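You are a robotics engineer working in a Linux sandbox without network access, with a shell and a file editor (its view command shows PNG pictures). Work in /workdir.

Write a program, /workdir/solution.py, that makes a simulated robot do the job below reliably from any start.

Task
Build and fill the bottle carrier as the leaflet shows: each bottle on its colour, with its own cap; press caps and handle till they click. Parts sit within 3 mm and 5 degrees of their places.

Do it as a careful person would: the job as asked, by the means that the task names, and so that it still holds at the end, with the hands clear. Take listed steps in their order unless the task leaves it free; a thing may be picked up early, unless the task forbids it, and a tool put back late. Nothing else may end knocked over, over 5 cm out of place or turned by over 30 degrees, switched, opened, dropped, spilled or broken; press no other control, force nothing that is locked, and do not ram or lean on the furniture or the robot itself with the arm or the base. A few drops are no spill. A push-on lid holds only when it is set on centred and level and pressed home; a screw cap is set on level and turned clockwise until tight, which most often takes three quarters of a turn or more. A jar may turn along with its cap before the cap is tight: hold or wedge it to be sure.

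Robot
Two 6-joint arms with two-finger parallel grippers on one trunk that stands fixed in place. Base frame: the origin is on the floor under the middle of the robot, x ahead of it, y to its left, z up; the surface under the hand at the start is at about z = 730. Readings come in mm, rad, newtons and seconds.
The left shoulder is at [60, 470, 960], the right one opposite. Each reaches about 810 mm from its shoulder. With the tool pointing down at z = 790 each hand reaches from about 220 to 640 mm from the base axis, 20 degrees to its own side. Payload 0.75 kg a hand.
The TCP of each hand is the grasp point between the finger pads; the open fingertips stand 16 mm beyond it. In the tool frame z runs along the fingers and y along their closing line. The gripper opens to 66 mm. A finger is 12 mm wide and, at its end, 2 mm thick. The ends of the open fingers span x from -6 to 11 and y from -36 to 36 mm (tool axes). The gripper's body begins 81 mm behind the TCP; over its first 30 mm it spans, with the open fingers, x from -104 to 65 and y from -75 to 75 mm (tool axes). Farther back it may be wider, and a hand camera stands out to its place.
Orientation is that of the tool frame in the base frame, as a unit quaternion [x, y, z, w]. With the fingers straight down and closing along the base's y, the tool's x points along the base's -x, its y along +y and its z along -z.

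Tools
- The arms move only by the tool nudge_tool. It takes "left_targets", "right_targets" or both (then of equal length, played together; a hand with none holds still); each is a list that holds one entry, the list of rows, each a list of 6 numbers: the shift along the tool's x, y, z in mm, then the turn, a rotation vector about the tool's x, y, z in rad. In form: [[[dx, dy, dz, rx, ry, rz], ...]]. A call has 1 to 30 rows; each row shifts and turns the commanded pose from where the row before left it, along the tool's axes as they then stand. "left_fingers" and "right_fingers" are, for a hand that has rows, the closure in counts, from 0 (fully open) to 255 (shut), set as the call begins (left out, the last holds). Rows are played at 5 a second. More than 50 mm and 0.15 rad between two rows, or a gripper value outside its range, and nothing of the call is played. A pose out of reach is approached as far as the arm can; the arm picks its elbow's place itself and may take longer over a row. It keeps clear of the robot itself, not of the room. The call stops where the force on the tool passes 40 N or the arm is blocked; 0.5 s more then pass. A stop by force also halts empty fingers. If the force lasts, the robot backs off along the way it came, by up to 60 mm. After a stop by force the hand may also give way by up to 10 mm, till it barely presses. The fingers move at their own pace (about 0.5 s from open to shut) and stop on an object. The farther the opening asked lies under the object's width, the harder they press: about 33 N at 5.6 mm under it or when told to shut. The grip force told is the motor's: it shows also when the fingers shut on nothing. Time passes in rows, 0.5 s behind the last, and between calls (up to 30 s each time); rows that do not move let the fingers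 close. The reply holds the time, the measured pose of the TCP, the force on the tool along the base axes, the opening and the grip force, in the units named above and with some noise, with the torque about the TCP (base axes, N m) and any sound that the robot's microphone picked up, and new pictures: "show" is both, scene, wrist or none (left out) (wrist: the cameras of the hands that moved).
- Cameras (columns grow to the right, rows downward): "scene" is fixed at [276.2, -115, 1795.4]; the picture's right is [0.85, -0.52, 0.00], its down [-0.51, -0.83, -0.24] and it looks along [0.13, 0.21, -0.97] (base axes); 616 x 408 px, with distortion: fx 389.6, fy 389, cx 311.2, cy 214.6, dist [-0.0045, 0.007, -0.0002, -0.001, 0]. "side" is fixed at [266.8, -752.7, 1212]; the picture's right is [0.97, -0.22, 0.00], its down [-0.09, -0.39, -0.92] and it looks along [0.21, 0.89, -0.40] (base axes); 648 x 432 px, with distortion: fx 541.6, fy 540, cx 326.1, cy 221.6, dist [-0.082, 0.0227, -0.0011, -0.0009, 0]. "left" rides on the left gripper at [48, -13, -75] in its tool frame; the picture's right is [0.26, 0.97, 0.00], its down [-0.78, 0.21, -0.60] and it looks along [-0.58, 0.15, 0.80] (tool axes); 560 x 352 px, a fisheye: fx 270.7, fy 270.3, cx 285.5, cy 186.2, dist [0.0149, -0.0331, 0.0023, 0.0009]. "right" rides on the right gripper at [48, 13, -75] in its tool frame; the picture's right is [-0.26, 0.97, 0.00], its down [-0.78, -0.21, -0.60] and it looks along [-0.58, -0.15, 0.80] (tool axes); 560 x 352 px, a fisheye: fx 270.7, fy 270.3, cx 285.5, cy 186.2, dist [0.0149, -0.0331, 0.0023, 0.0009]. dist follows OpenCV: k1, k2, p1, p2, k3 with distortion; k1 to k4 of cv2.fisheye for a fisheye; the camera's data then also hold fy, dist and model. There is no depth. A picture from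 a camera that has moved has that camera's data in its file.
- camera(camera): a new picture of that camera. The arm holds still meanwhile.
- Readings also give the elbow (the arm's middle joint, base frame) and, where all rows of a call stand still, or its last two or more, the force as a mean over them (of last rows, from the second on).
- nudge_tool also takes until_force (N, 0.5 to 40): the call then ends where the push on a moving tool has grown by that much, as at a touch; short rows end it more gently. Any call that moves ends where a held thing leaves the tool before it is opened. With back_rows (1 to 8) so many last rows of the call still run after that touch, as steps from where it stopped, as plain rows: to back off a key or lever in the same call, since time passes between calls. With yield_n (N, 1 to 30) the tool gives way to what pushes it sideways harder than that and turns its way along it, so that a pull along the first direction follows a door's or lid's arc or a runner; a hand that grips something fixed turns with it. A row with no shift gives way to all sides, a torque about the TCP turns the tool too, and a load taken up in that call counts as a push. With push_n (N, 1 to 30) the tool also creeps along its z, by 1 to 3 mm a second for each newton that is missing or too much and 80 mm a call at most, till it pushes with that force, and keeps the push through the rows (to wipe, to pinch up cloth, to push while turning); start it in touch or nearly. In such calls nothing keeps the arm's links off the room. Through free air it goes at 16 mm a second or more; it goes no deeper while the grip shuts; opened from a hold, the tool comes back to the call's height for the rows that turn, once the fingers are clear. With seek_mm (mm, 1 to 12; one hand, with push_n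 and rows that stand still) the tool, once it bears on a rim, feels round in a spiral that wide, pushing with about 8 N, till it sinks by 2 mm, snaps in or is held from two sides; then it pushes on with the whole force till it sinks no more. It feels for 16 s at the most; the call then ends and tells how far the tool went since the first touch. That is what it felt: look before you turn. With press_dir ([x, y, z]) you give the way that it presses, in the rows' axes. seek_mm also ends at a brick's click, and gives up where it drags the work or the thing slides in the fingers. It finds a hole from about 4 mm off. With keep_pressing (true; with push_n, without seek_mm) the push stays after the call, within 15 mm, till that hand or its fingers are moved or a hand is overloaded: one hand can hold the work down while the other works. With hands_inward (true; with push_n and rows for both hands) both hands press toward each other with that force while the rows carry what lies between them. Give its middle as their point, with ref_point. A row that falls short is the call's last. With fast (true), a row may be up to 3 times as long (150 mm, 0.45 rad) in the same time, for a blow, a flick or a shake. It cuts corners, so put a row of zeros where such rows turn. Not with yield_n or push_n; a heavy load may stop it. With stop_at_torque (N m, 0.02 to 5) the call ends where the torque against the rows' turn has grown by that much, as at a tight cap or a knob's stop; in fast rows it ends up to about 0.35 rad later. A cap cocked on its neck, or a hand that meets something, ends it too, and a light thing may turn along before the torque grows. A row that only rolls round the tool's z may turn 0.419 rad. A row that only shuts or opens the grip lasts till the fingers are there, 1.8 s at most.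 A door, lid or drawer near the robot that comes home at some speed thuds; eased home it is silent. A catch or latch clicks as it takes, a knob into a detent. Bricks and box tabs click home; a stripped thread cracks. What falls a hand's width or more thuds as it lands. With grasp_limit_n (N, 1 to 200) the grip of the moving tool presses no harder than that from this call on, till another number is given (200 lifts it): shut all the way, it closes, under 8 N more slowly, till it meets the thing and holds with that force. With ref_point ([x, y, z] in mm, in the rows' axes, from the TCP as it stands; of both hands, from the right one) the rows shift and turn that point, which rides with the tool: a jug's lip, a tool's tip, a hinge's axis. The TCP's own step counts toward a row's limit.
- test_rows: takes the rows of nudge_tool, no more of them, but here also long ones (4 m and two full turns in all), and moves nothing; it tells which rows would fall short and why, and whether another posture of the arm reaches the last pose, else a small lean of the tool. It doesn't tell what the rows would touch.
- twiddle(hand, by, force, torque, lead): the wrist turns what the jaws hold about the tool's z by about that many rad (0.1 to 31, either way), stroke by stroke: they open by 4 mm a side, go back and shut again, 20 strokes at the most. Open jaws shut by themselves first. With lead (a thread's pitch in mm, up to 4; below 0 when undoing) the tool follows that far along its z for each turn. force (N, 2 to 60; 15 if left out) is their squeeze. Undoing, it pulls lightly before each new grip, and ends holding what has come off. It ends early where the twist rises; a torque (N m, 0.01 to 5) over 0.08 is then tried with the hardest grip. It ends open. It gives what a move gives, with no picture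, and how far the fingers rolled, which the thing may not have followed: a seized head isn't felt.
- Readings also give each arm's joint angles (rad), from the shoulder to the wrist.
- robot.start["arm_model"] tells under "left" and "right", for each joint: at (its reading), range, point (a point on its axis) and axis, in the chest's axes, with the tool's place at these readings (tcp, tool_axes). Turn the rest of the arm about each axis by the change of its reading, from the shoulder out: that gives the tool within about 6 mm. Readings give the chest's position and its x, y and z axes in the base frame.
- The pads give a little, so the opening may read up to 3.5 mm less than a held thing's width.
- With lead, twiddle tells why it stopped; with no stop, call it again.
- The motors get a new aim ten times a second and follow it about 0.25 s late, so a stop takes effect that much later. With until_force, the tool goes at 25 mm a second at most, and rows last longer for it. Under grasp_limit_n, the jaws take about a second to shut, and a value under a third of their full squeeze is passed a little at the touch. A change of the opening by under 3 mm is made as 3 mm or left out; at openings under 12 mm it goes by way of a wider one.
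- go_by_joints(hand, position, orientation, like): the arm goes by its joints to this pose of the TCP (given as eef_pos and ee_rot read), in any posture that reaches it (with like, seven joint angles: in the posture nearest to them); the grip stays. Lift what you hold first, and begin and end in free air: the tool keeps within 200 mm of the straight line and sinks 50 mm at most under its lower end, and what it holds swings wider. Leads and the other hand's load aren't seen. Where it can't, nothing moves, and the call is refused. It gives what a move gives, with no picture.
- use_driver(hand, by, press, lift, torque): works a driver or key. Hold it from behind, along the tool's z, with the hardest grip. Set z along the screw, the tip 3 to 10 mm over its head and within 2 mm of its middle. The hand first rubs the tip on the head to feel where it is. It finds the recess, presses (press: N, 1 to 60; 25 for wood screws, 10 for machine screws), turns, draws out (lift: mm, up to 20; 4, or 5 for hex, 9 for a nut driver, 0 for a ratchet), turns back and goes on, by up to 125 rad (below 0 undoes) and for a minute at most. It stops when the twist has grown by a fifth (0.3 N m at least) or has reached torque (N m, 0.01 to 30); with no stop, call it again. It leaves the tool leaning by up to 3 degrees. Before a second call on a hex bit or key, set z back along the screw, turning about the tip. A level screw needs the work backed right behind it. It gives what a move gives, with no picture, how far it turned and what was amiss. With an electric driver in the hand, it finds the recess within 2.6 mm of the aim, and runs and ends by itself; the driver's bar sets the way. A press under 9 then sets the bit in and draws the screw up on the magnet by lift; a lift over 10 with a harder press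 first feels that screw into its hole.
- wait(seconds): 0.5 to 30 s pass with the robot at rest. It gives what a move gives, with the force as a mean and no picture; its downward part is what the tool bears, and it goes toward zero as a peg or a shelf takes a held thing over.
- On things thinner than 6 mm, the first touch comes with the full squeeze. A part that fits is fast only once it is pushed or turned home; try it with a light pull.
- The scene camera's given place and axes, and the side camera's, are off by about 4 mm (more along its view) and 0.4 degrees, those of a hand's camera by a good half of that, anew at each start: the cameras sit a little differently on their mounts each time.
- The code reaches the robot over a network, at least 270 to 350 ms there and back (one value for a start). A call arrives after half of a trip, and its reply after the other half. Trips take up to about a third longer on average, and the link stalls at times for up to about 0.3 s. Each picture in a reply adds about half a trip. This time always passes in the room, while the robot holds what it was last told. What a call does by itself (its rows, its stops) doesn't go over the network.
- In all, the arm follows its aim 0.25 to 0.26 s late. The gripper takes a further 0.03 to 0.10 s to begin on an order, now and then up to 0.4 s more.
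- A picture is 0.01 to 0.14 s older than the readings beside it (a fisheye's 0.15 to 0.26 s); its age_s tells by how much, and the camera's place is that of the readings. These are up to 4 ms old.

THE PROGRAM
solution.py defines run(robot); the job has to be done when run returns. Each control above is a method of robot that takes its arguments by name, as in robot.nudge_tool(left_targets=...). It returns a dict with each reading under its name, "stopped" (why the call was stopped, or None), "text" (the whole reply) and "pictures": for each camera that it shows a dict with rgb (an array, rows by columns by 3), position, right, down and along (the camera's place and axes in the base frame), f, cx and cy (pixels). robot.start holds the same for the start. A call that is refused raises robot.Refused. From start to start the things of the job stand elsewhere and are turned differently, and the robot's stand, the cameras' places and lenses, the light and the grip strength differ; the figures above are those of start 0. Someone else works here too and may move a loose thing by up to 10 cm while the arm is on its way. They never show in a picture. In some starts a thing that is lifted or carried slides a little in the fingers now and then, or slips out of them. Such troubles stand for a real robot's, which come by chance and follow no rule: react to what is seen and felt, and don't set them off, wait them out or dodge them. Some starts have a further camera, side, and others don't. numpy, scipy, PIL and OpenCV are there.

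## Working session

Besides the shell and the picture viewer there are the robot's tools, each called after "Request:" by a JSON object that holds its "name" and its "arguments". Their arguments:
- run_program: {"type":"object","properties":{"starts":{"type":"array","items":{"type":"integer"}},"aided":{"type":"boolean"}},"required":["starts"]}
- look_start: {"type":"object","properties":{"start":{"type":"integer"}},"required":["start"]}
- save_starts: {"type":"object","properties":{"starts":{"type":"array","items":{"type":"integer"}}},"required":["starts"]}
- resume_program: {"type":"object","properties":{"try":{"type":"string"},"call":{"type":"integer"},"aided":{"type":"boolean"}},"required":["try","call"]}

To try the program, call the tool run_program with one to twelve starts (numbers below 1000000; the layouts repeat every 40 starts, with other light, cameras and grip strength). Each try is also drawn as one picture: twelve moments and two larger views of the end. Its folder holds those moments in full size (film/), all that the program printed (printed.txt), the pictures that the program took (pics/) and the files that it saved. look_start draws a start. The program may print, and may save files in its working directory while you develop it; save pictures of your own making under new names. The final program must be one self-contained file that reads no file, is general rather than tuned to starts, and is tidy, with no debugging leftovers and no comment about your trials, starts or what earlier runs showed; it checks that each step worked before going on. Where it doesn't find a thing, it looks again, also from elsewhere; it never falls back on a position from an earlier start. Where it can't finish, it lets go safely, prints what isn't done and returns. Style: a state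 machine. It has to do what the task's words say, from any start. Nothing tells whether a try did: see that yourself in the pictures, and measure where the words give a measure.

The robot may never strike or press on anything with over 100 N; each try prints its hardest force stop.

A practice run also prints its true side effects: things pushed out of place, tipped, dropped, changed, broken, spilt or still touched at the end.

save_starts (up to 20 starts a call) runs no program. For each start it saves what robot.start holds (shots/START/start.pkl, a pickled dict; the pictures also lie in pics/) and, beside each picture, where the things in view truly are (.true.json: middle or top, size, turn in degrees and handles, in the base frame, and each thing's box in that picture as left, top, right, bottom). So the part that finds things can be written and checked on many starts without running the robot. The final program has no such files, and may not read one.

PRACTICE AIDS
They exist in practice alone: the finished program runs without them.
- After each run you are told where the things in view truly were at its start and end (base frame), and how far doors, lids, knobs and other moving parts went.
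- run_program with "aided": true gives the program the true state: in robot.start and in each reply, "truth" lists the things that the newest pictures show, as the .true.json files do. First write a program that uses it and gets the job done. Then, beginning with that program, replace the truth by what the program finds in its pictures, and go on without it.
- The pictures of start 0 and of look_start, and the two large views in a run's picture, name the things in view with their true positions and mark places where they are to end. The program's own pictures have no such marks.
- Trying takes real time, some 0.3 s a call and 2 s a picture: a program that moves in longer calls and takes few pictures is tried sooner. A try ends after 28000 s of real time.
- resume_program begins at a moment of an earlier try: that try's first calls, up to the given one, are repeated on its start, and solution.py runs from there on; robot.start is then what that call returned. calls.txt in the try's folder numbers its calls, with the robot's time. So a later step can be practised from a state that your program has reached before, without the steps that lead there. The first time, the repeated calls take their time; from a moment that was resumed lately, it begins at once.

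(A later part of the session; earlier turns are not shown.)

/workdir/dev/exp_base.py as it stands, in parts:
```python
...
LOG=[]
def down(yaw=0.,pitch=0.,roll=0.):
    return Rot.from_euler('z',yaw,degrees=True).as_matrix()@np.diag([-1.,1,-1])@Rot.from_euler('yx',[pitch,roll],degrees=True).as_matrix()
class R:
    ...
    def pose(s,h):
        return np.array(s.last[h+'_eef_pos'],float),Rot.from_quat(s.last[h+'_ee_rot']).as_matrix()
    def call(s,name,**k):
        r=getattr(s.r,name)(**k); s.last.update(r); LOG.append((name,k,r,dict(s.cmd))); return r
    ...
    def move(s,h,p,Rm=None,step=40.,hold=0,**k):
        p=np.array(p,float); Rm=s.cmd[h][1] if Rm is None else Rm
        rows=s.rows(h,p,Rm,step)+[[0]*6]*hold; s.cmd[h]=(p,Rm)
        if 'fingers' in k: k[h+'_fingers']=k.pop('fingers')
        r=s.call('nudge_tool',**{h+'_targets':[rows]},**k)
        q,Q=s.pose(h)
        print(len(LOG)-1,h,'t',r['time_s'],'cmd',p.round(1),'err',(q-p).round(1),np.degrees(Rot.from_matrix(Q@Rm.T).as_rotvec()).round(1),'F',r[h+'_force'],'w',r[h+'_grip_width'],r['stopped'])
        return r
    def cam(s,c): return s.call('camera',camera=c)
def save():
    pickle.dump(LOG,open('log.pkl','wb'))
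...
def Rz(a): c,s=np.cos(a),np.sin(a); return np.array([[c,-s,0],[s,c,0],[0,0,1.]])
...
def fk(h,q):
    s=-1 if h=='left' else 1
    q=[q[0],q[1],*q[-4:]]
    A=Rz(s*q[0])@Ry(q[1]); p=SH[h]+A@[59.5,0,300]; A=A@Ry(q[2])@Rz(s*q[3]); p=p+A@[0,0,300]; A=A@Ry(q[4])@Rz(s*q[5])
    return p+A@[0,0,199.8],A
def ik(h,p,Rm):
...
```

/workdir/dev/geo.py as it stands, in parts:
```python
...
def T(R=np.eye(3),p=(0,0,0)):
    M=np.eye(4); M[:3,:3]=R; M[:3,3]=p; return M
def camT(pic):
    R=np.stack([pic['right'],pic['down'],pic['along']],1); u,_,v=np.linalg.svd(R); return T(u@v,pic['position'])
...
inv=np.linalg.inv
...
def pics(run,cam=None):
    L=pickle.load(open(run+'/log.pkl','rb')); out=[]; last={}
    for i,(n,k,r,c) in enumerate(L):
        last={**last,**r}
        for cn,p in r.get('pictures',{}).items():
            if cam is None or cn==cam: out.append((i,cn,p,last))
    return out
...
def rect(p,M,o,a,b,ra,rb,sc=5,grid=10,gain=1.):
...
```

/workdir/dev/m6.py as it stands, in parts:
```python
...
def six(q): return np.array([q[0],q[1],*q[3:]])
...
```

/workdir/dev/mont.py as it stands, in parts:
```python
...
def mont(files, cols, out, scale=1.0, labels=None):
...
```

View /workdir/start0/pics/000_scene.png

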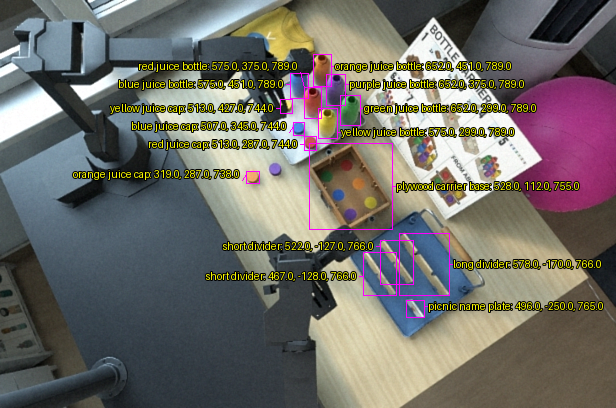

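View /workdir/start0/pics/000_side.png

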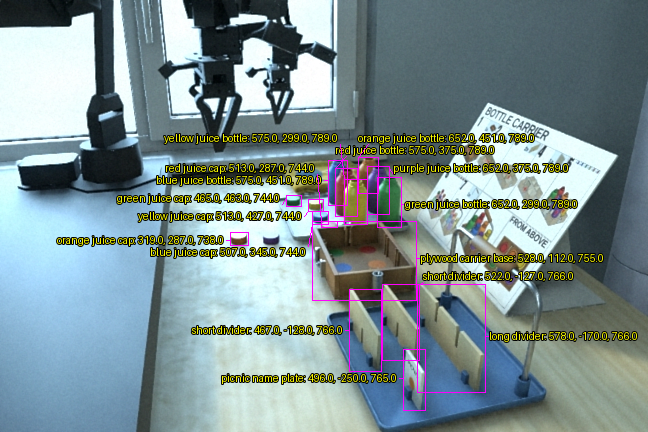

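```bash
cd /workdir; cat dev/m2.py; echo ------; cat dev/m4.py; echo -----; cat dev/m6.py; echo ----; cat dev/m5.py; echo; cat dev/mont.py; cat dev/e4.py
```

```text
import sys; sys.path.insert(0,'dev')
from geo import *
from mont import mont
P={i:(p,r) for i,c,p,r in pics('runs/004_start0','left')}
poses=pickle.load(open('dev/poses1.pkl','rb'))
W=T(RZ(-91),[532.5,112,730])
def model(q,eye):
    E={}; a,b,t,zf=q['a'],q['b'],q['t'],q['zf']; H=q['H']
    for i in(-1,0,1):
        for j in(-1,1): E['dot',i,j]=circ([i*q['sx'],j*q['sy'],zf],q['r'],24)
    for s in(-1,1):
        E['li',s]=seg([-a,s*b,H],[a,s*b,H],-36); E['lo',s]=seg([-a-t,s*(b+t),H],[a+t,s*(b+t),H],-36)
        E['si',s]=seg([s*a,-b,H],[s*a,b,H],-24); E['so',s]=seg([s*(a+t),-b-t,H],[s*(a+t),b+t,H],-24)
        E['lb',s]=seg([-a-t,s*(b+t),0],[a+t,s*(b+t),0],-36); E['sb',s]=seg([s*(a+t),-b-t,0],[s*(a+t),b+t,0],-24)
        E['lf',s]=seg([-a,s*b,zf],[a,s*b,zf],-36); E['sf',s]=seg([s*a,-b,zf],[s*a,b,zf],-24)
        for u in(-1,1): E['v',s,u]=seg([s*(a+t),u*(b+t),0],[s*(a+t),u*(b+t),H],-10)
        E['sock',s]=circ([s*q['xs'],0,q['zs']],q['rs'],20)
    B=[([-a-t,b,0],[a+t,b+t,H]),([-a-t,-b-t,0],[a+t,-b,H]),([a,-b-t,0],[a+t,b+t,H]),([-a-t,-b-t,0],[-a,b+t,H]),([-a-t,-b-t,0],[a+t,b+t,zf])]
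    return E,B
par=dict(a=94,b=64,t=7,zf=6,H=50,sx=64,sy=33,r=17,xs=111,zs=46,rs=8.5)
D=W@poses[11]@inv(camT(P[11][0])); tc=toolT(P[11][1],'left'); Rerr=D[:3,:3]
def guess(i):
    p,r=P[i]; tl=toolT(r,'left'); tt=tl.copy(); tt[:3,:3]=Rerr@tl[:3,:3]; tt[:3,3]+=[.5,2,-2]; return inv(W)@tt@inv(tl)@camT(p)
ids=[9,10,11,12,13,14,15]
V=[[P[i][0],'left',T(p=[0,0,2])@poses[i] if i in poses else T(p=[0,0,2])@guess(i)] for i in ids]
par=shapefit(V,model,par,[],(8,6,4))
par=shapefit(V,model,par,['b','t','zf','H','sx','sy','r','xs','zs','rs'],(4,3,2,1.5,1.5))
mont([overlay(*V[k],model,par,2) for k in (1,2,3,6)],2,'view/a.png',.85)
pickle.dump((ids,[v[2] for v in V],par),open('dev/poses2.pkl','wb'))
for i,v in zip(ids,V):
    Mt=W@v[2]; tool=toolT(P[i][1],'left'); tt=Mt@inv(camT(P[i][0]))@tool
    print(i,tt[:3,3]-tool[:3,3],np.degrees(Rot.from_matrix(tt[:3,:3]@tool[:3,:3].T).as_rotvec()),np.degrees(P[i][1]['left_joint angles']))
------
import sys; sys.path.insert(0,'dev')
from m3 import *
K=[(30,'right'),(31,'right'),(32,'right'),(34,'right'),(35,'right')]
V=[[A[k][0],k[1],inv(W)@camT(A[k][0])] for k in K]
print(coarse(V,model,par,[ap(inv(W),A[k][1]['right_eef_pos']) for k in K]))
for v,k in zip(V,K): print(coarse([v],model,par,[ap(inv(W),A[k][1]['right_eef_pos'])],2,.5,1.5))
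shapefit(V,model,par,[],(5,4,3,2,1.5))
def tri(obs):
    Aa=0;b=0
    for j,uv in obs:
        d=V[j][2][:3,:3]@rays(V[j][0],np.array(uv,float)); Q=np.eye(3)-np.outer(d,d); Aa=Aa+Q; b=b+Q@V[j][2][:3,3]
    return np.linalg.solve(Aa,b)
print(tri([(0,(262,276)),(1,(252,338)),(4,(298,201))]),tri([(0,(372,265)),(1,(381,328))]),tri([(0,(222,200)),(3,(195,92)),(4,(263,56))]))
par.update(hx=0,hy=55,hw=110.5,hz=175,br=22,rr=4,gl=45,gr=9,sz=32,sr=9)
c=tri([(0,(262,276)),(1,(252,338)),(4,(298,201))]); par['hy']=c[1]; par['hz']=c[2]
par=shapefit(V,model,par,['hx','hy','hz','br','rr','gr','sz','sr','hw'],(8,6,4,3,2,1.5))
mont([overlay(*v,model,par,2) for v in [V[0],V[1],V[3],V[4]]],2,'view/a.png',.85)
for k,v in zip(K,V):
    Mt=W@v[2]; tool=toolT(A[k][1],'right'); tt=Mt@inv(camT(A[k][0]))@tool
    print(k,tt[:3,3]-tool[:3,3],np.degrees(Rot.from_matrix(tt[:3,:3]@tool[:3,:3].T).as_rotvec()),np.degrees(A[k][1]['right_joint angles']))
pickle.dump((K,[v[2] for v in V],par),open('dev/poses4.pkl','wb'))
-----
import sys; sys.path.insert(0,'dev')
from geo import *
from exp_base import fk,Rz,Ry,SH
D=pickle.load(open('dev/err5.pkl','rb'))
def chain(h,q):
    s=-1 if h=='left' else 1
    A=Rz(s*q[0]); ax=[np.array([0,0,s*1.]),A[:,1]]; pt=[SH[h],SH[h]]
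    A=A@Ry(q[1]); e=SH[h]+A@[59.5,0,300]; ax.append(A[:,1]); pt.append(e)
    A=A@Ry(q[2]); w=e+A@[0,0,300]; ax.append(s*A[:,2]); pt.append(w)
    A=A@Rz(s*q[3]); ax.append(A[:,1]); pt.append(w)
    A=A@Ry(q[4]); ax.append(s*A[:,2]); pt.append(w); A=A@Rz(s*q[5])
    return np.array(ax),np.array(pt),A
def grav(h,q):
    ax,pt,A=chain(h,q); ms=[(.8,(pt[1]+pt[2])*.5+0,1),(.75,(pt[2]+pt[3])*.5,2),(.9,pt[3]+A@[-8,0,85],5)]
    t=np.zeros(6)
    for m,c,last in ms:
        for j in range(last+1): t[j]+=ax[j]@np.cross((c-pt[j])/1000,[0,0,-9.81*m])
    return t
def six(q): return np.array([q[0],q[1],*q[3:]])
def run(rec,h,use,verbose=False):
    rec=[r for r in rec if r['good']>.72]; G=[grav(h,six(r['q'])) for r in rec]
    def res(x):
        out=[]
        for r,g in zip(rec,G):
            q=six(r['q']); dq=x[:6]*.01+('g' in use)*x[6:12]*.01*g+('s' in use)*x[18:24]*.01*np.tanh(g/.03)+('l' in use)*x[27:33]*.01*(q-q0)
            p,R=fk(h,q); p2,R2=fk(h,q+dq); C=T(R2,p2)@inv(T(R,p))@r['cam']@ex(x[12:18]*[1,1,1,.01,.01,.01])
            Cw=T(p=[320,0,730])@ex([x[24],x[25],0,0,0,x[26]*.01])@T(p=[-320,0,-730])@r['true']
            tc=inv(r['cam'])@r['tool']; A=C@tc; B=Cw@tc
            out.append(np.r_[B[:3,3]-A[:3,3],np.degrees(Rot.from_matrix(B[:3,:3]@A[:3,:3].T).as_rotvec())*3])
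        return np.r_[np.ravel(out),x*.01,x[24:27]*1.]
    q0=np.mean([six(r['q']) for r in rec],0)
    s=least_squares(res,np.zeros(33),loss='soft_l1'); E=s.fun[:6*len(rec)].reshape(-1,6)/[1,1,1,3,3,3]
    print(h,use,'rms',E.std(0),'off',np.degrees(s.x[:6]*.01),'mount',s.x[12:15],np.degrees(s.x[15:18]*.01))
    for k,a,b in(('g',6,12),('s',18,24),('l',27,33)):
        if k in use: print('      ',k,np.degrees(s.x[a:b]*.01))
    if verbose:
        for r,e,g in zip(rec,E,G):
            ax,pt,A=chain(h,six(r['q'])); J=np.vstack([np.cross(ax,r['tool'][:3,3]-pt).T,ax.T]); print(r['i'],e,np.degrees(np.linalg.solve(J,np.r_[e[:3],np.radians(e[3:])])),g)
if __name__=='__main__':
    for (s,h),rec in D.items():
        for use in('','g','gs'): run(rec,h,use)
----
import sys; sys.path.insert(0,'dev')
from geo import *
from mont import mont
src=open('dev/m2.py').read(); exec(src[src.index('def model'):src.index('par=dict')])
par=dict(a=94,b=64,t=7.6,zf=7.2,H=49.7,sx=64,sy=33,r=16.9,xs=110.5,zs=50,rs=9)
def dotsonly(q,eye):
    E,B=model(q,eye); return {k:v for k,v in E.items() if k[0] in('dot','lo','so')},B
out={}
for s,(x,y,yaw) in {0:(324,0,-59),3:(327,19,-53),4:(316,4,-53)}.items():
    W=T(RZ(yaw),[x,y,730])@T(p=[0,4.5,0])
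    for h in('left','right'):
        A=[a for a in pics(f'runs/005_start{s}',h) if a[0]>10]
        V=[[a[2],h,inv(W)@camT(a[2])] for a in A]; piv=[ap(inv(W),a[3][h+'_eef_pos']) for a in A]
        coarse(V[::4],dotsonly,par,piv[::4]) if 0 else None
        VV=[[*v] for v in V[::3]]; r=coarse(VV,dotsonly,par,piv[::3],7,1,4)
        for v,c in zip(V,piv): v[2]=T(p=c)@T(Rot.from_rotvec(np.radians(r)).as_matrix())@T(p=-c)@v[2]
        rec=[]
        for a,v,c in zip(A,V,piv):
            coarse([v],dotsonly,par,[c],3,.75,2.5)
            shapefit([v],dotsonly,par,[],(10,7,5,3),verbose=False); shapefit([v],model,par,[],(2.5,1.5),verbose=False)
            E,B=dotsonly(par,v[2][:3,3]); P=np.vstack([e[0] for e in E.values()]); D=np.vstack([e[1] for e in E.values()]); Mi=inv(v[2]); p=v[0]
            uv=proj(p,ap(Mi,P)); tn=proj(p,ap(Mi,P+.1*D))-uv; tn/=np.linalg.norm(tn,axis=1,keepdims=True); ok=usable(p,uv,h)&~hit_boxes(v[2][:3,3],P,B)
            q,n,g=search(p,uv[ok],tn[ok],3); good=((abs(((q-uv[ok])*n).sum(1))<.6)&(g>3)).mean()
            tool=toolT(a[3],h); tt=W@v[2]@inv(camT(p))@tool
            rec.append(dict(i=a[0],q=np.array(a[3][h+'_joint angles']),tool=tool,cam=camT(p),true=W@v[2],good=good,F=a[3][h+'_force'],n=ok.sum()))
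            if s==0: print(h,a[0],ok.sum(),round(good,2),tt[:3,3]-tool[:3,3],np.degrees(Rot.from_matrix(tt[:3,:3]@tool[:3,:3].T).as_rotvec()),np.degrees(rec[-1]['q']).round())
        out[s,h]=rec; print(s,h,np.array([r['good'] for r in rec]))
pickle.dump(out,open('dev/err5.pkl','wb'))

import sys, cv2, numpy as np
def mont(files, cols, out, scale=1.0, labels=None):
    ims=[cv2.imread(f) if isinstance(f,str) else f for f in files]
    h=max(i.shape[0] for i in ims); w=max(i.shape[1] for i in ims)
    rows=(len(ims)+cols-1)//cols
    M=np.zeros((rows*h,cols*w,3),np.uint8)
    for k,i in enumerate(ims):
        i=i.copy()
        if labels: cv2.putText(i,str(labels[k]),(4,16),0,0.55,(0,255,255),2)
        M[k//cols*h:k//cols*h+i.shape[0],k%cols*w:k%cols*w+i.shape[1]]=i
    if scale!=1: M=cv2.resize(M,None,fx=scale,fy=scale,interpolation=cv2.INTER_CUBIC if scale>1 else cv2.INTER_AREA)
    cv2.imwrite(out,M)
if __name__=='__main__':
    out=sys.argv[1]; cols=int(sys.argv[2]); sc=float(sys.argv[3]); fs=sys.argv[4:]
    mont(fs,cols,out,sc,[f.split('/')[-1][:-4] if 'shots' not in f else f.split('/')[1] for f in fs])
def run(robot):
    sys.stdout=open('out.txt','w')
    try:
        r=R(robot); h='right'
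        def short(x): print('   TXT',[l for l in x['text'].split('\n') if not l.startswith(('left_','right_','chest','time_s'))])
        def gbj(p,Rm):
            q,d=ik(h,p,Rm); r.cmd[h]=(np.array(p,float),Rm)
            x=r.call('go_by_joints',hand=h,position=[float(v) for v in p],orientation=Rot.from_matrix(Rm).as_quat().tolist(),like=q.tolist())
            print('gbj',x['time_s'],(r.pose(h)[0]-p).round(1),np.degrees(np.array(x[h+'_joint angles'])-q).round(2)); short(x)
        r.move('left',[300,380,1000])
        gbj([300,-100,850],down(60,-15)); r.move(h,r.cmd[h][0]); r.move(h,r.cmd[h][0])
        x=r.call('test_rows',right_targets=[[[0,0,0,0,0,0]]]); short(x)
        x=r.call('test_rows',right_targets=[[[-500,0,0,0,0,0]]]); short(x)
        gbj([300,-100,852],down(60,-15)); gbj([300,-100,852],down(60,-15)); gbj([300,-40,820],down(60,-15))
        q=ik(h,*r.cmd[h])[0]; st=np.radians([.06,.15,0,.12,.12,.12,.12])
        for sg in [1]*14+[-1]*24+[1]*24:
            q=q+sg*st; p,Rm=fk(h,q); rows=r.rows(h,p,Rm); r.cmd[h]=(p,Rm); r.call('nudge_tool',right_targets=[rows])
        print('END',len(LOG))
        gbj([300,-40,790],down(60,-15)); r.move(h,[300,-40,770],fingers=255,hold=3)
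        for i in range(16): r.move(h,r.cmd[h][0]+[0,0,-3],hold=2)
        for i in range(10): r.move(h,r.cmd[h][0]+[0,0,6],hold=2)
        for uf in (2,5,10):
            gbj([300,-40,790],down(60,-15)); r.move(h,[300,-40,775])
            short(r.move(h,[300,-40,715],step=3,until_force=uf)); r.move(h,r.cmd[h][0],hold=2); r.move(h,r.cmd[h][0]+[0,0,40],hold=2); r.move(h,r.cmd[h][0]+[0,0,-15],hold=2)
        gbj([300,-40,790],down(60,-15)); r.move(h,[300,-40,755])
        short(r.move(h,r.cmd[h][0],hold=10,push_n=15,press_dir=(r.cmd[h][1].T@[0,0,-1]).tolist())); r.move(h,r.cmd[h][0],hold=2); r.move(h,r.cmd[h][0]+[0,0,40],hold=2); r.move(h,r.cmd[h][0]+[0,0,-15],hold=2)
    finally: save(); sys.stdout.flush()
```

```bash
cd /workdir; cat dev/m3.py; ls runs/004_start0 runs/004_start0/pics | head -80; ls view
```

```text
import sys; sys.path.insert(0,'dev')
from geo import *
from mont import mont
rel=[]
for s in range(40):
    t=truth(s); L=[x for x in t if 'long' in x['name']][0]; M=inv(T(RZ(L['yaw']),L['centre']))
    o=sorted([ap(M,x['centre'])[:2].tolist() for x in t if 'short' in x['name']],key=lambda v:-v[1])+[ap(M,x['centre'])[:2].tolist() for x in t if 'plate' in x['name']]
    rel.append(np.ravel(o))
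print(np.mean(rel,0),np.std(rel,0))
A={(i,c):(p,r) for i,c,p,r in pics('runs/004_start0')}
W=T(RZ(-88),[578,-170,730])
def model(q,eye):
    E={};B=[]
    for n,(x,y,L,t,h) in dict(l=(0,0,186,5,60),s1=(q['x1'],q['y1'],126,5,60),s2=(q['x2'],q['y2'],126,5,60),p=(q['x3'],q['y3'],50,4,58)).items():
        lo,hi=[x-L/2,y-t/2,6],[x+L/2,y+t/2,6+h]; boxedges(E,n,lo,hi); B.append((lo,hi))
    if 'hy' in q:
        hx,hy,hw,hz,br=q['hx'],q['hy'],q['hw'],q['hz'],q['br']
        for s in(-1,1):
            E['leg',s]=tube(*seg([hx+s*hw,hy,40],[hx+s*hw,hy,hz-br],-20),q['rr'],eye)
            E['bar',s]=tube(*seg([hx+s*(hw-br),hy,hz],[hx+s*q['gl'],hy,hz],-8),q['rr'],eye)
            t=np.radians(np.arange(7.5,90,15)); E['bend',s]=tube(np.stack([hx+s*(hw-br+br*np.cos(t)),hy+0*t,hz-br+br*np.sin(t)],1),np.stack([-s*np.sin(t),0*t,np.cos(t)],1),q['rr'],eye)
            E['st',s]=circ([hx+s*hw,hy,q['sz']],q['sr'],12)
        E['grip']=tube(*seg([hx-q['gl']+4,hy,hz],[hx+q['gl']-4,hy,hz],-16),q['gr'],eye)
    return E,B
par=dict(x1=-45,y1=-55,x2=-45,y2=-110,x3=78,y3=-85)
if __name__=='__main__':
    V=[[A[k][0],k[1],inv(W)@camT(A[k][0])] for k in [(30,'right'),(31,'right'),(32,'right'),(34,'right'),(35,'right'),(0,'side')]]
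    mont([overlay(*v,model,par,1,hide=False) for v in V],3,'view/a.png',1)
runs/004_start0:
calls.txt
film
film.png
log.pkl
pics
printed.txt
solution.py

runs/004_start0/pics:
000_left.json
000_left.png
000_right.json
000_right.png
000_scene.json
000_scene.png
000_side.json
000_side.png
006_left.json
006_left.png
007_left.json
007_left.png
008_left.json
008_left.png
010_left.json
010_left.png
011_left.json
011_left.png
012_left.json
012_left.png
014_left.json
014_left.png
015_left.json
015_left.png
016_left.json
016_left.png
018_left.json
018_left.png
019_left.json
019_left.png
020_left.json
020_left.png
022_left.json
022_left.png
023_left.json
023_left.png
024_left.json
024_left.png
029_left.json
029_left.png
030_side.json
030_side.png
031_scene.json
031_scene.png
033_left.json
033_left.png
034_side.json
034_side.png
035_scene.json
035_scene.png
037_right.json
037_right.png
039_right.json
039_right.png
040_right.json
040_right.png
043_right.json
043_right.png
044_right.json
044_right.png
a.png
b.png
c.png
```

```bash
cd /workdir; p=runs/004_start0/pics; python dev/mont.py view/a.png 3 1 $p/012_left.png $p/014_left.png $p/018_left.png $p/019_left.png $p/020_left.png $p/022_left.png $p/023_left.png $p/024_left.png $p/037_right.png; python dev/mont.py view/b.png 3 1 $p/039_right.png $p/040_right.png $p/043_right.png $p/044_right.png $p/029_left.png $p/033_left.png
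```

```text
(no output)
```

View /workdir/view/a.png

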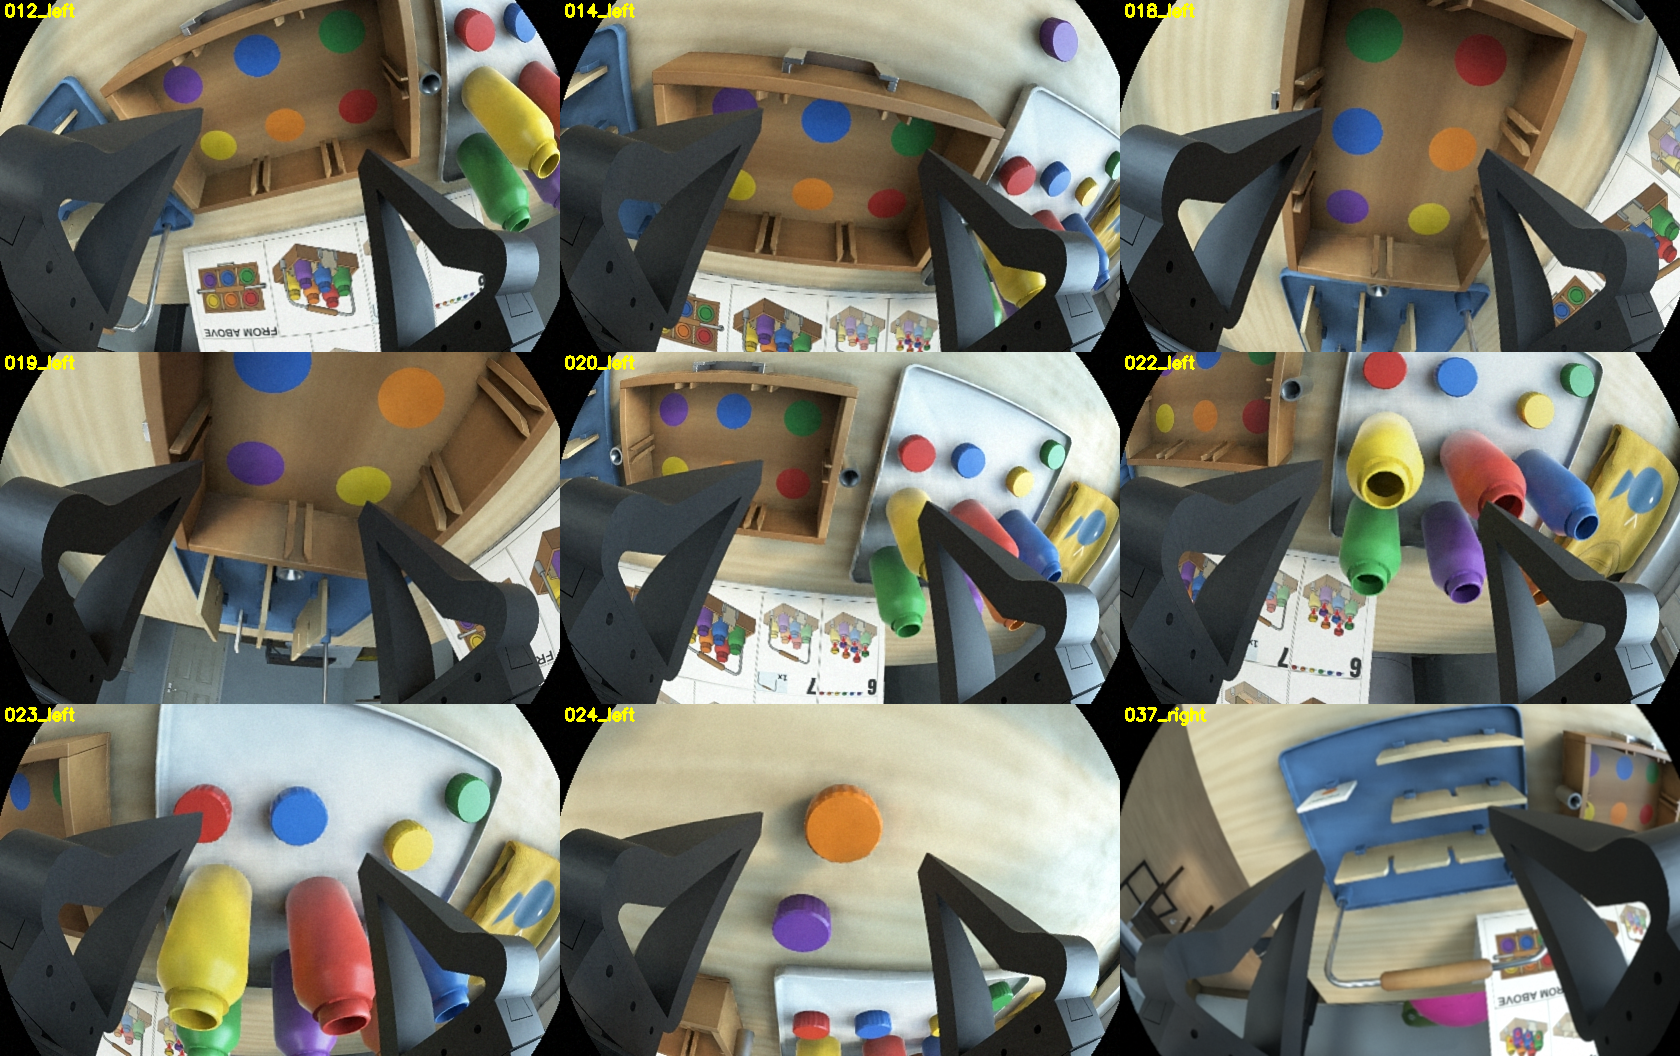

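View /workdir/view/b.png

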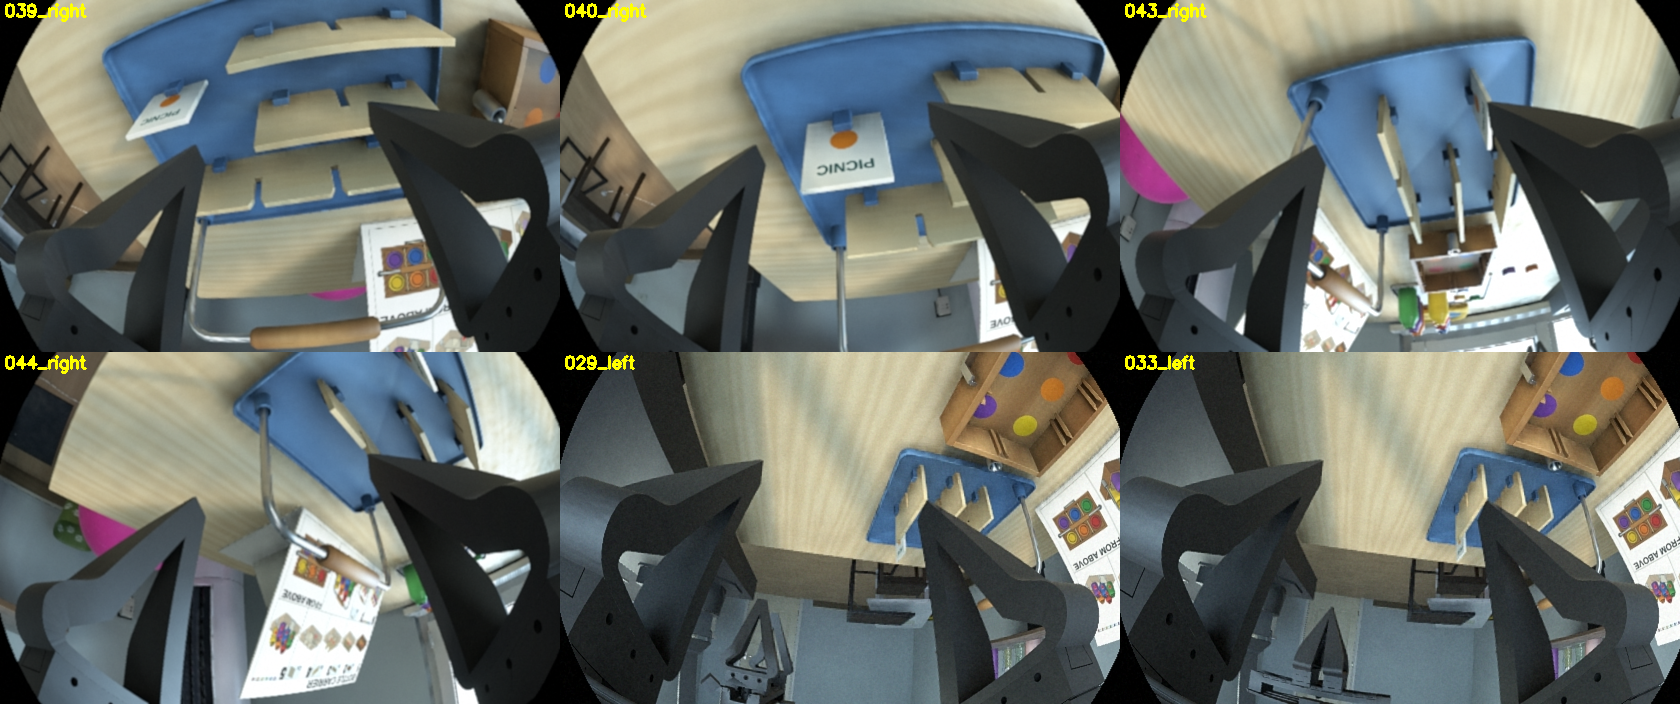

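```bash
cd /workdir; cat > dev/e5.py <<'EOF'
def run(robot):
    sys.stdout=open('out.txt','w')
    try:
        r=R(robot)
        def gbj(h,p,Rm):
            q,d=ik(h,p,Rm); r.cmd[h]=(np.array(p,float),Rm)
            try: x=r.call('go_by_joints',hand=h,position=[float(v) for v in p],orientation=Rot.from_matrix(Rm).as_quat().tolist(),like=q.tolist())
            except robot.Refused as e: print('refused',e); return False
            print('gbj',len(LOG)-1,x['time_s'],(r.pose(h)[0]-p).round(1),np.degrees(q).round()); return True
        gbj('left',[300,400,950],down(-40)); gbj('right',[280,-130,830],down(90,10))
        for f in (0,60,120,180,235,255,0):
            r.move('right',r.cmd['right'][0],fingers=f,hold=4); r.cam('right')
        gbj('right',[300,-350,950],down(20)); gbj('left',[280,100,830],down(-90,10))
        for f in (0,60,120,180,235,255,0):
            r.move('left',r.cmd['left'][0],fingers=f,hold=4); r.cam('left')
        gbj('left',[300,600,950],down(20))
        sd=robot.start['pictures']['side']; c=np.array(sd['position']); al=np.array(sd['along']); dn=np.array(sd['down']); rt=np.array(sd['right'])
        B=np.stack([al,np.cross(dn,al),dn],1); u,_,v=np.linalg.svd(B); B=u@v
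        for a in (180,270,0,90):
            Rm=B@Rz(np.radians(a)); p=c+al*420+dn*70
            if gbj('right',p,Rm):
                r.move('right',p,fingers=0,hold=3); r.cam('side')
                if a in (0,180): r.move('right',p,fingers=200,hold=4); r.cam('side')
    finally: save(); sys.stdout.flush()
EOF
cat dev/exp_base.py dev/e5.py > solution.py
```

```text
(no output)
```

Request:
{"name": "run_program", "arguments": {"starts": [0]}}

```text
start 0: the program ran to its end; ended at 72 s after 49 calls; force stops 0; side effects: none; picture: runs/007_start0/film.png
truly, at the start (base frame, mm): plywood carrier base middle [528.0, 112.0, 755.0], turned -91.0 degrees; long divider middle [578.0, -170.0, 766.0], turned -88.0 degrees; short divider middle [522.0, -127.0, 766.0], turned -88.0 degrees; short divider middle [467.0, -128.0, 766.0], turned -88.0 degrees; picnic name plate middle [496.0, -250.0, 765.0], turned -88.0 degrees; red juice bottle middle [575.0, 375.0, 789.0], turned -90.0 degrees; orange juice bottle middle [652.0, 451.0, 789.0], turned -90.0 degrees; yellow juice bottle middle [575.0, 299.0, 789.0], turned -90.0 degrees; green juice bottle middle [652.0, 299.0, 789.0], turned -90.0 degrees; blue juice bottle middle [575.0, 451.0, 789.0], turned -90.0 degrees; purple juice bottle middle [652.0, 375.0, 789.0], turned -90.0 degrees; red juice cap middle [513.0, 287.0, 744.0], turned -90.0 degrees; orange juice cap middle [319.0, 287.0, 738.0], turned -78.0 degrees; yellow juice cap middle [513.0, 427.0, 744.0], turned -90.0 degrees; green juice cap middle [465.0, 463.0, 744.0], turned -90.0 degrees; blue juice cap middle [507.0, 345.0, 744.0], turned -23.0 degrees
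truly, at the end (base frame, mm): plywood carrier base middle [528.0, 112.0, 755.0], turned -91.0 degrees; long divider middle [578.0, -170.0, 766.0], turned -88.0 degrees; short divider middle [522.0, -127.0, 766.0], turned -88.0 degrees; short divider middle [467.0, -128.0, 766.0], turned -88.0 degrees; picnic name plate middle [496.0, -250.0, 765.0], turned -88.0 degrees; red juice bottle middle [575.0, 375.0, 789.0], turned -90.0 degrees; orange juice bottle middle [652.0, 451.0, 789.0], turned -90.0 degrees; yellow juice bottle middle [575.0, 299.0, 789.0], turned -90.0 degrees; green juice bottle middle [652.0, 299.0, 789.0], turned -90.0 degrees; blue juice bottle middle [575.0, 451.0, 789.0], turned -90.0 degrees; purple juice bottle middle [652.0, 375.0, 789.0], turned -90.0 degrees; red juice cap middle [513.0, 287.0, 744.0], turned -90.0 degrees; orange juice cap middle [319.0, 287.0, 738.0], turned -78.0 degrees; yellow juice cap middle [513.0, 427.0, 744.0], turned -90.0 degrees; green juice cap middle [465.0, 463.0, 744.0], turned -90.0 degrees; blue juice cap middle [507.0, 345.0, 744.0], turned -23.0 degrees
```

```bash
cd /workdir; cat runs/007_start0/out.txt | grep -v cmd; p=runs/007_start0/pics; ls $p/*.png | xargs -n1 basename | tr '\n' ' '; python dev/mont.py view/a.png 3 1 $(ls $p/*_side.png | tail -n +2); python dev/mont.py view/b.png 4 .8 $(ls $p/*_right.png | tail -n +2 | head -6) $(ls $p/*_left.png | tail -n +2| head -6)
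```

```text
gbj 1 1.6 [-0.5  0.2 -3.5] [ 16. -16.   0. 129.  -0.  67. -24.]
gbj 2 3.8 [-1.8  0.  -1.3] [ 60.  27.   0.  98.  -6.  63. -28.]
gbj 17 23.4 [ 0.5  0.5 -4.9] [ 27. -13.   0. 126.   0.  67.   7.]
gbj 18 25.4 [-4.7  5.6 -5.5] [ 61.  31.   0.  91.  -5.  67. -26.]
gbj 33 46.1 [ 0.2 -0.3 -4.5] [-28. -12.   0. 125.  -0.  67.  -8.]
gbj 34 47.8 [-3.4  0.1 -4.8] [ 25.  -1.   0. 110. -18.  86. -48.]
gbj 39 54.8 [-2.4 -0.1 -4.2] [ 25.  -1.   0. 110. -18.  86.  42.]
gbj 42 59.6 [-2.6 -0.1 -4. ] [ 25.  -1.   0. 110. -18.  86. 132.]
gbj 47 69.0 [-1.6 -0.8 -3.6] [  25.   -1.    0.  110.  -18.   86. -138.]
000_left.png 000_right.png 000_scene.png 000_side.png 005_right.png 007_right.png 010_right.png 012_right.png 015_right.png 017_right.png 020_right.png 025_left.png 027_left.png 030_left.png 032_left.png 035_left.png 037_left.png 040_left.png 045_side.png 047_side.png 051_side.png 055_side.png 057_side.png 061_side.png 
```

View /workdir/view/a.png

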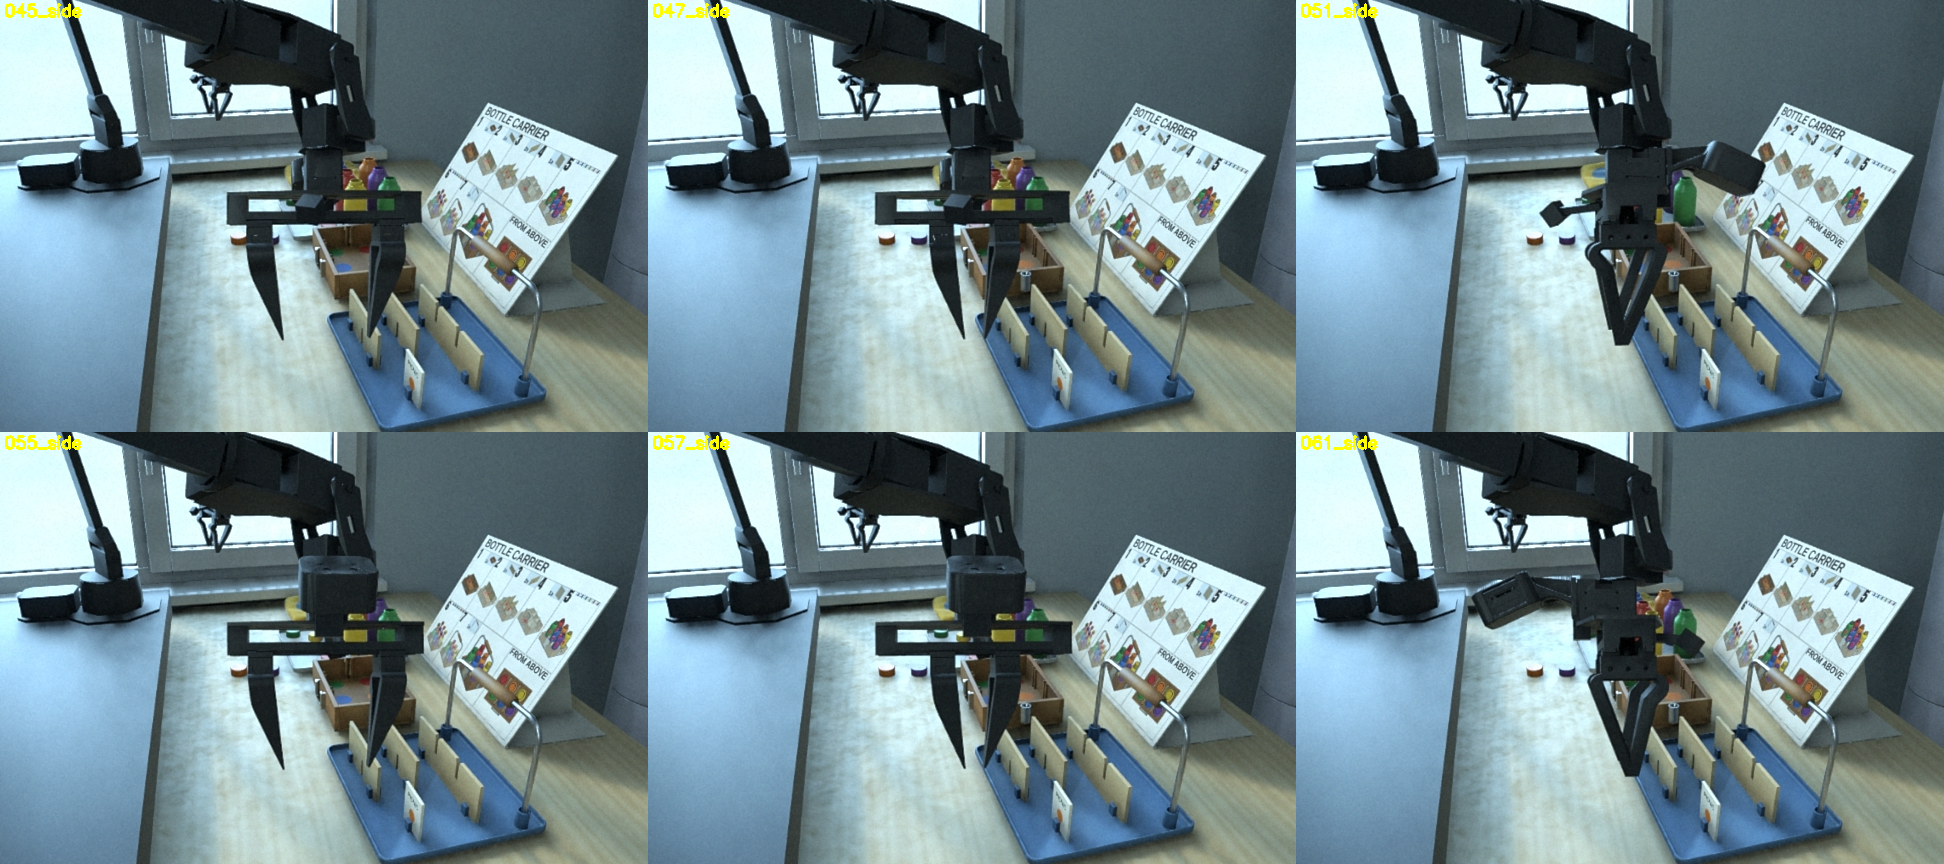

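View /workdir/view/b.png

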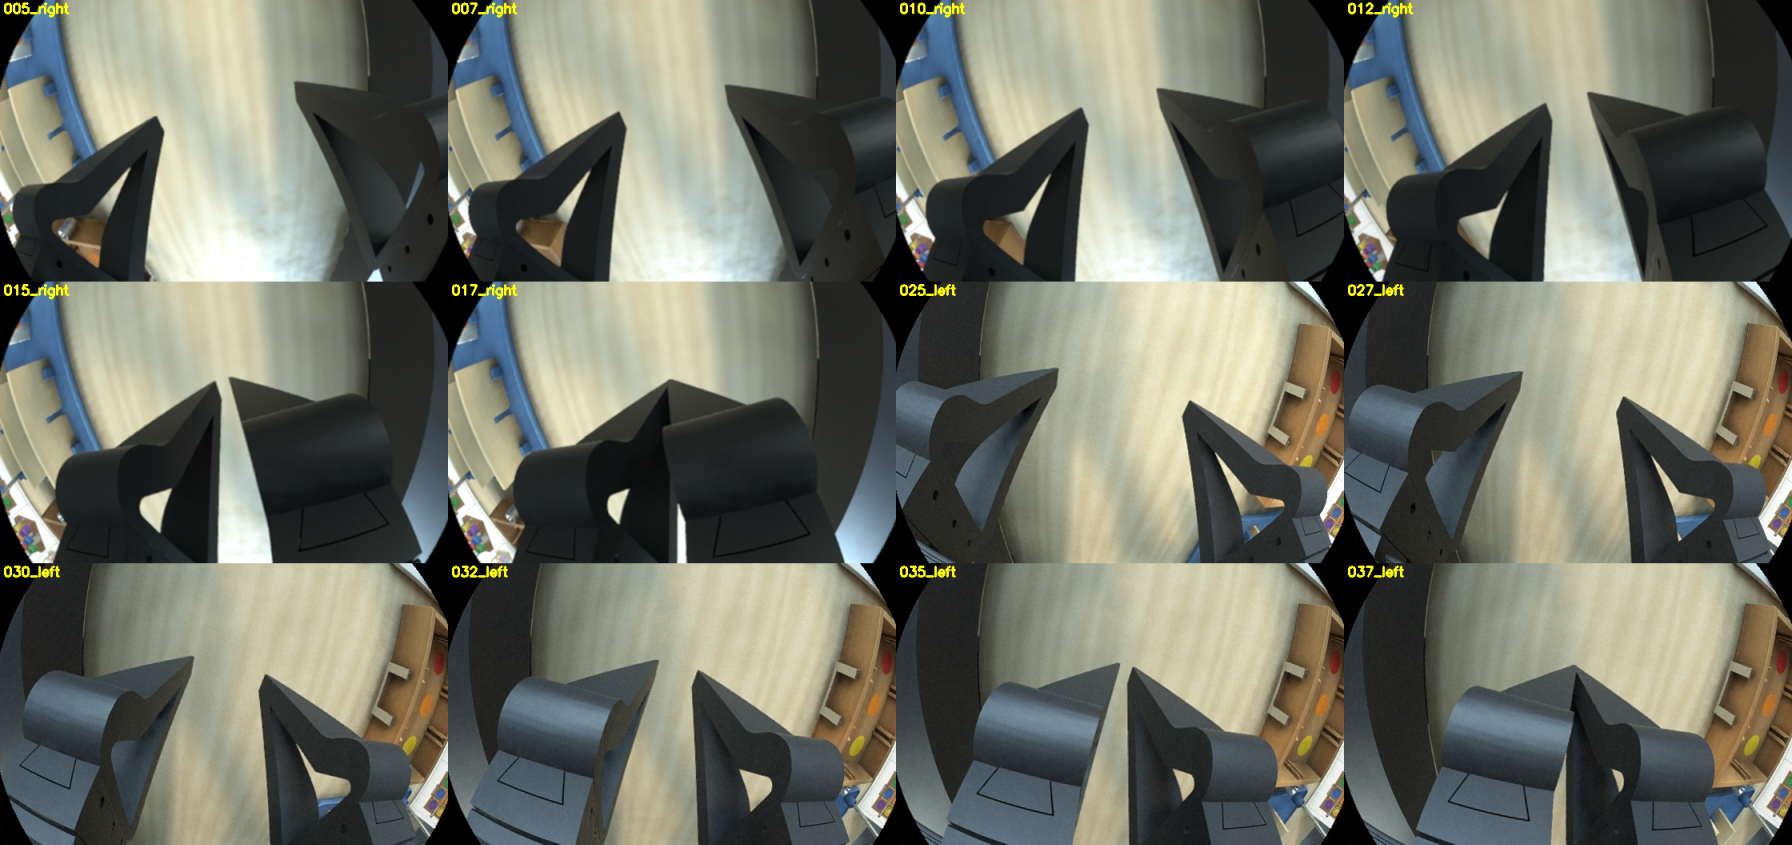

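```bash
cd /workdir; python dev/m6.py | grep -A0 -E "^(left|right)  "; cat > dev/m7.py <<'EOF'
import sys; sys.path.insert(0,'dev')
from geo import *
from mont import mont
from exp_base import fk
from m6 import six
off=np.radians([float(x) for x in sys.argv[1:7]])
A=pics('runs/007_start0','side')[1:]; out=[]
for k,(a,o) in zip((0,2,3,5),(([0,1,0],[0,0,0]),([1,0,0],[0,0,0]),([0,1,0],[0,0,0]),([1,0,0],[0,0,0]))):
    i,c,p,r=A[k]; q=six(np.array(r['right_joint angles'])); pp,RR=fk('right',q+off); M=inv(T(RR,pp))@camT(p)
    out.append(rect(p,M,o,a,[0,0,-1],(-120,120),(-30,170),3.5,10,2.5))
mont(out,2,'view/a.png')
EOF
```

```text
left  rms [0.22 0.34 0.29 0.11 0.15 0.07] off [ 0.78  0.43 -0.43 -3.11  1.43 -6.07] mount [-2.21  1.23 -2.63] [ 0.04  2.37 -3.1 ]
--
right  rms [0.41 0.52 0.89 0.09 0.15 0.11] off [ 0.52 -0.24 -0.11 -1.17 -0.05 19.23] mount [-17.49   4.12   4.98] [ -0.16  14.02 -18.53]
--
left  rms [0.36 0.47 0.62 0.15 0.2  0.15] off [ -1.1    0.31  -0.24   0.82   1.97 -16.11] mount [-12.83   2.13   0.2 ] [  0.05   9.68 -12.31]
--
right  rms [0.31 0.27 0.49 0.16 0.13 0.06] off [ -1.08  -0.     0.02   1.29   1.49 -15.92] mount [11.63  0.14  5.52] [-0.09 -6.47  8.94]
--
left  rms [0.37 0.34 0.38 0.1  0.09 0.07] off [-0.43 -0.32  0.53  3.27 -2.15 12.98] mount [13.66  0.58  2.62] [-0.37 -8.5  11.64]
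--
right  rms [0.38 0.33 0.54 0.11 0.11 0.08] off [-0.47 -0.39  0.41  0.43  0.27 -0.85] mount [ 2.52  0.9  -1.  ] [ 0.08 -2.    3.01]
```

```bash
cd /workdir; python dev/m7.py 0.52 -0.24 -0.11 -1.17 -0.05 -4.0
```

```text
(no output)
```

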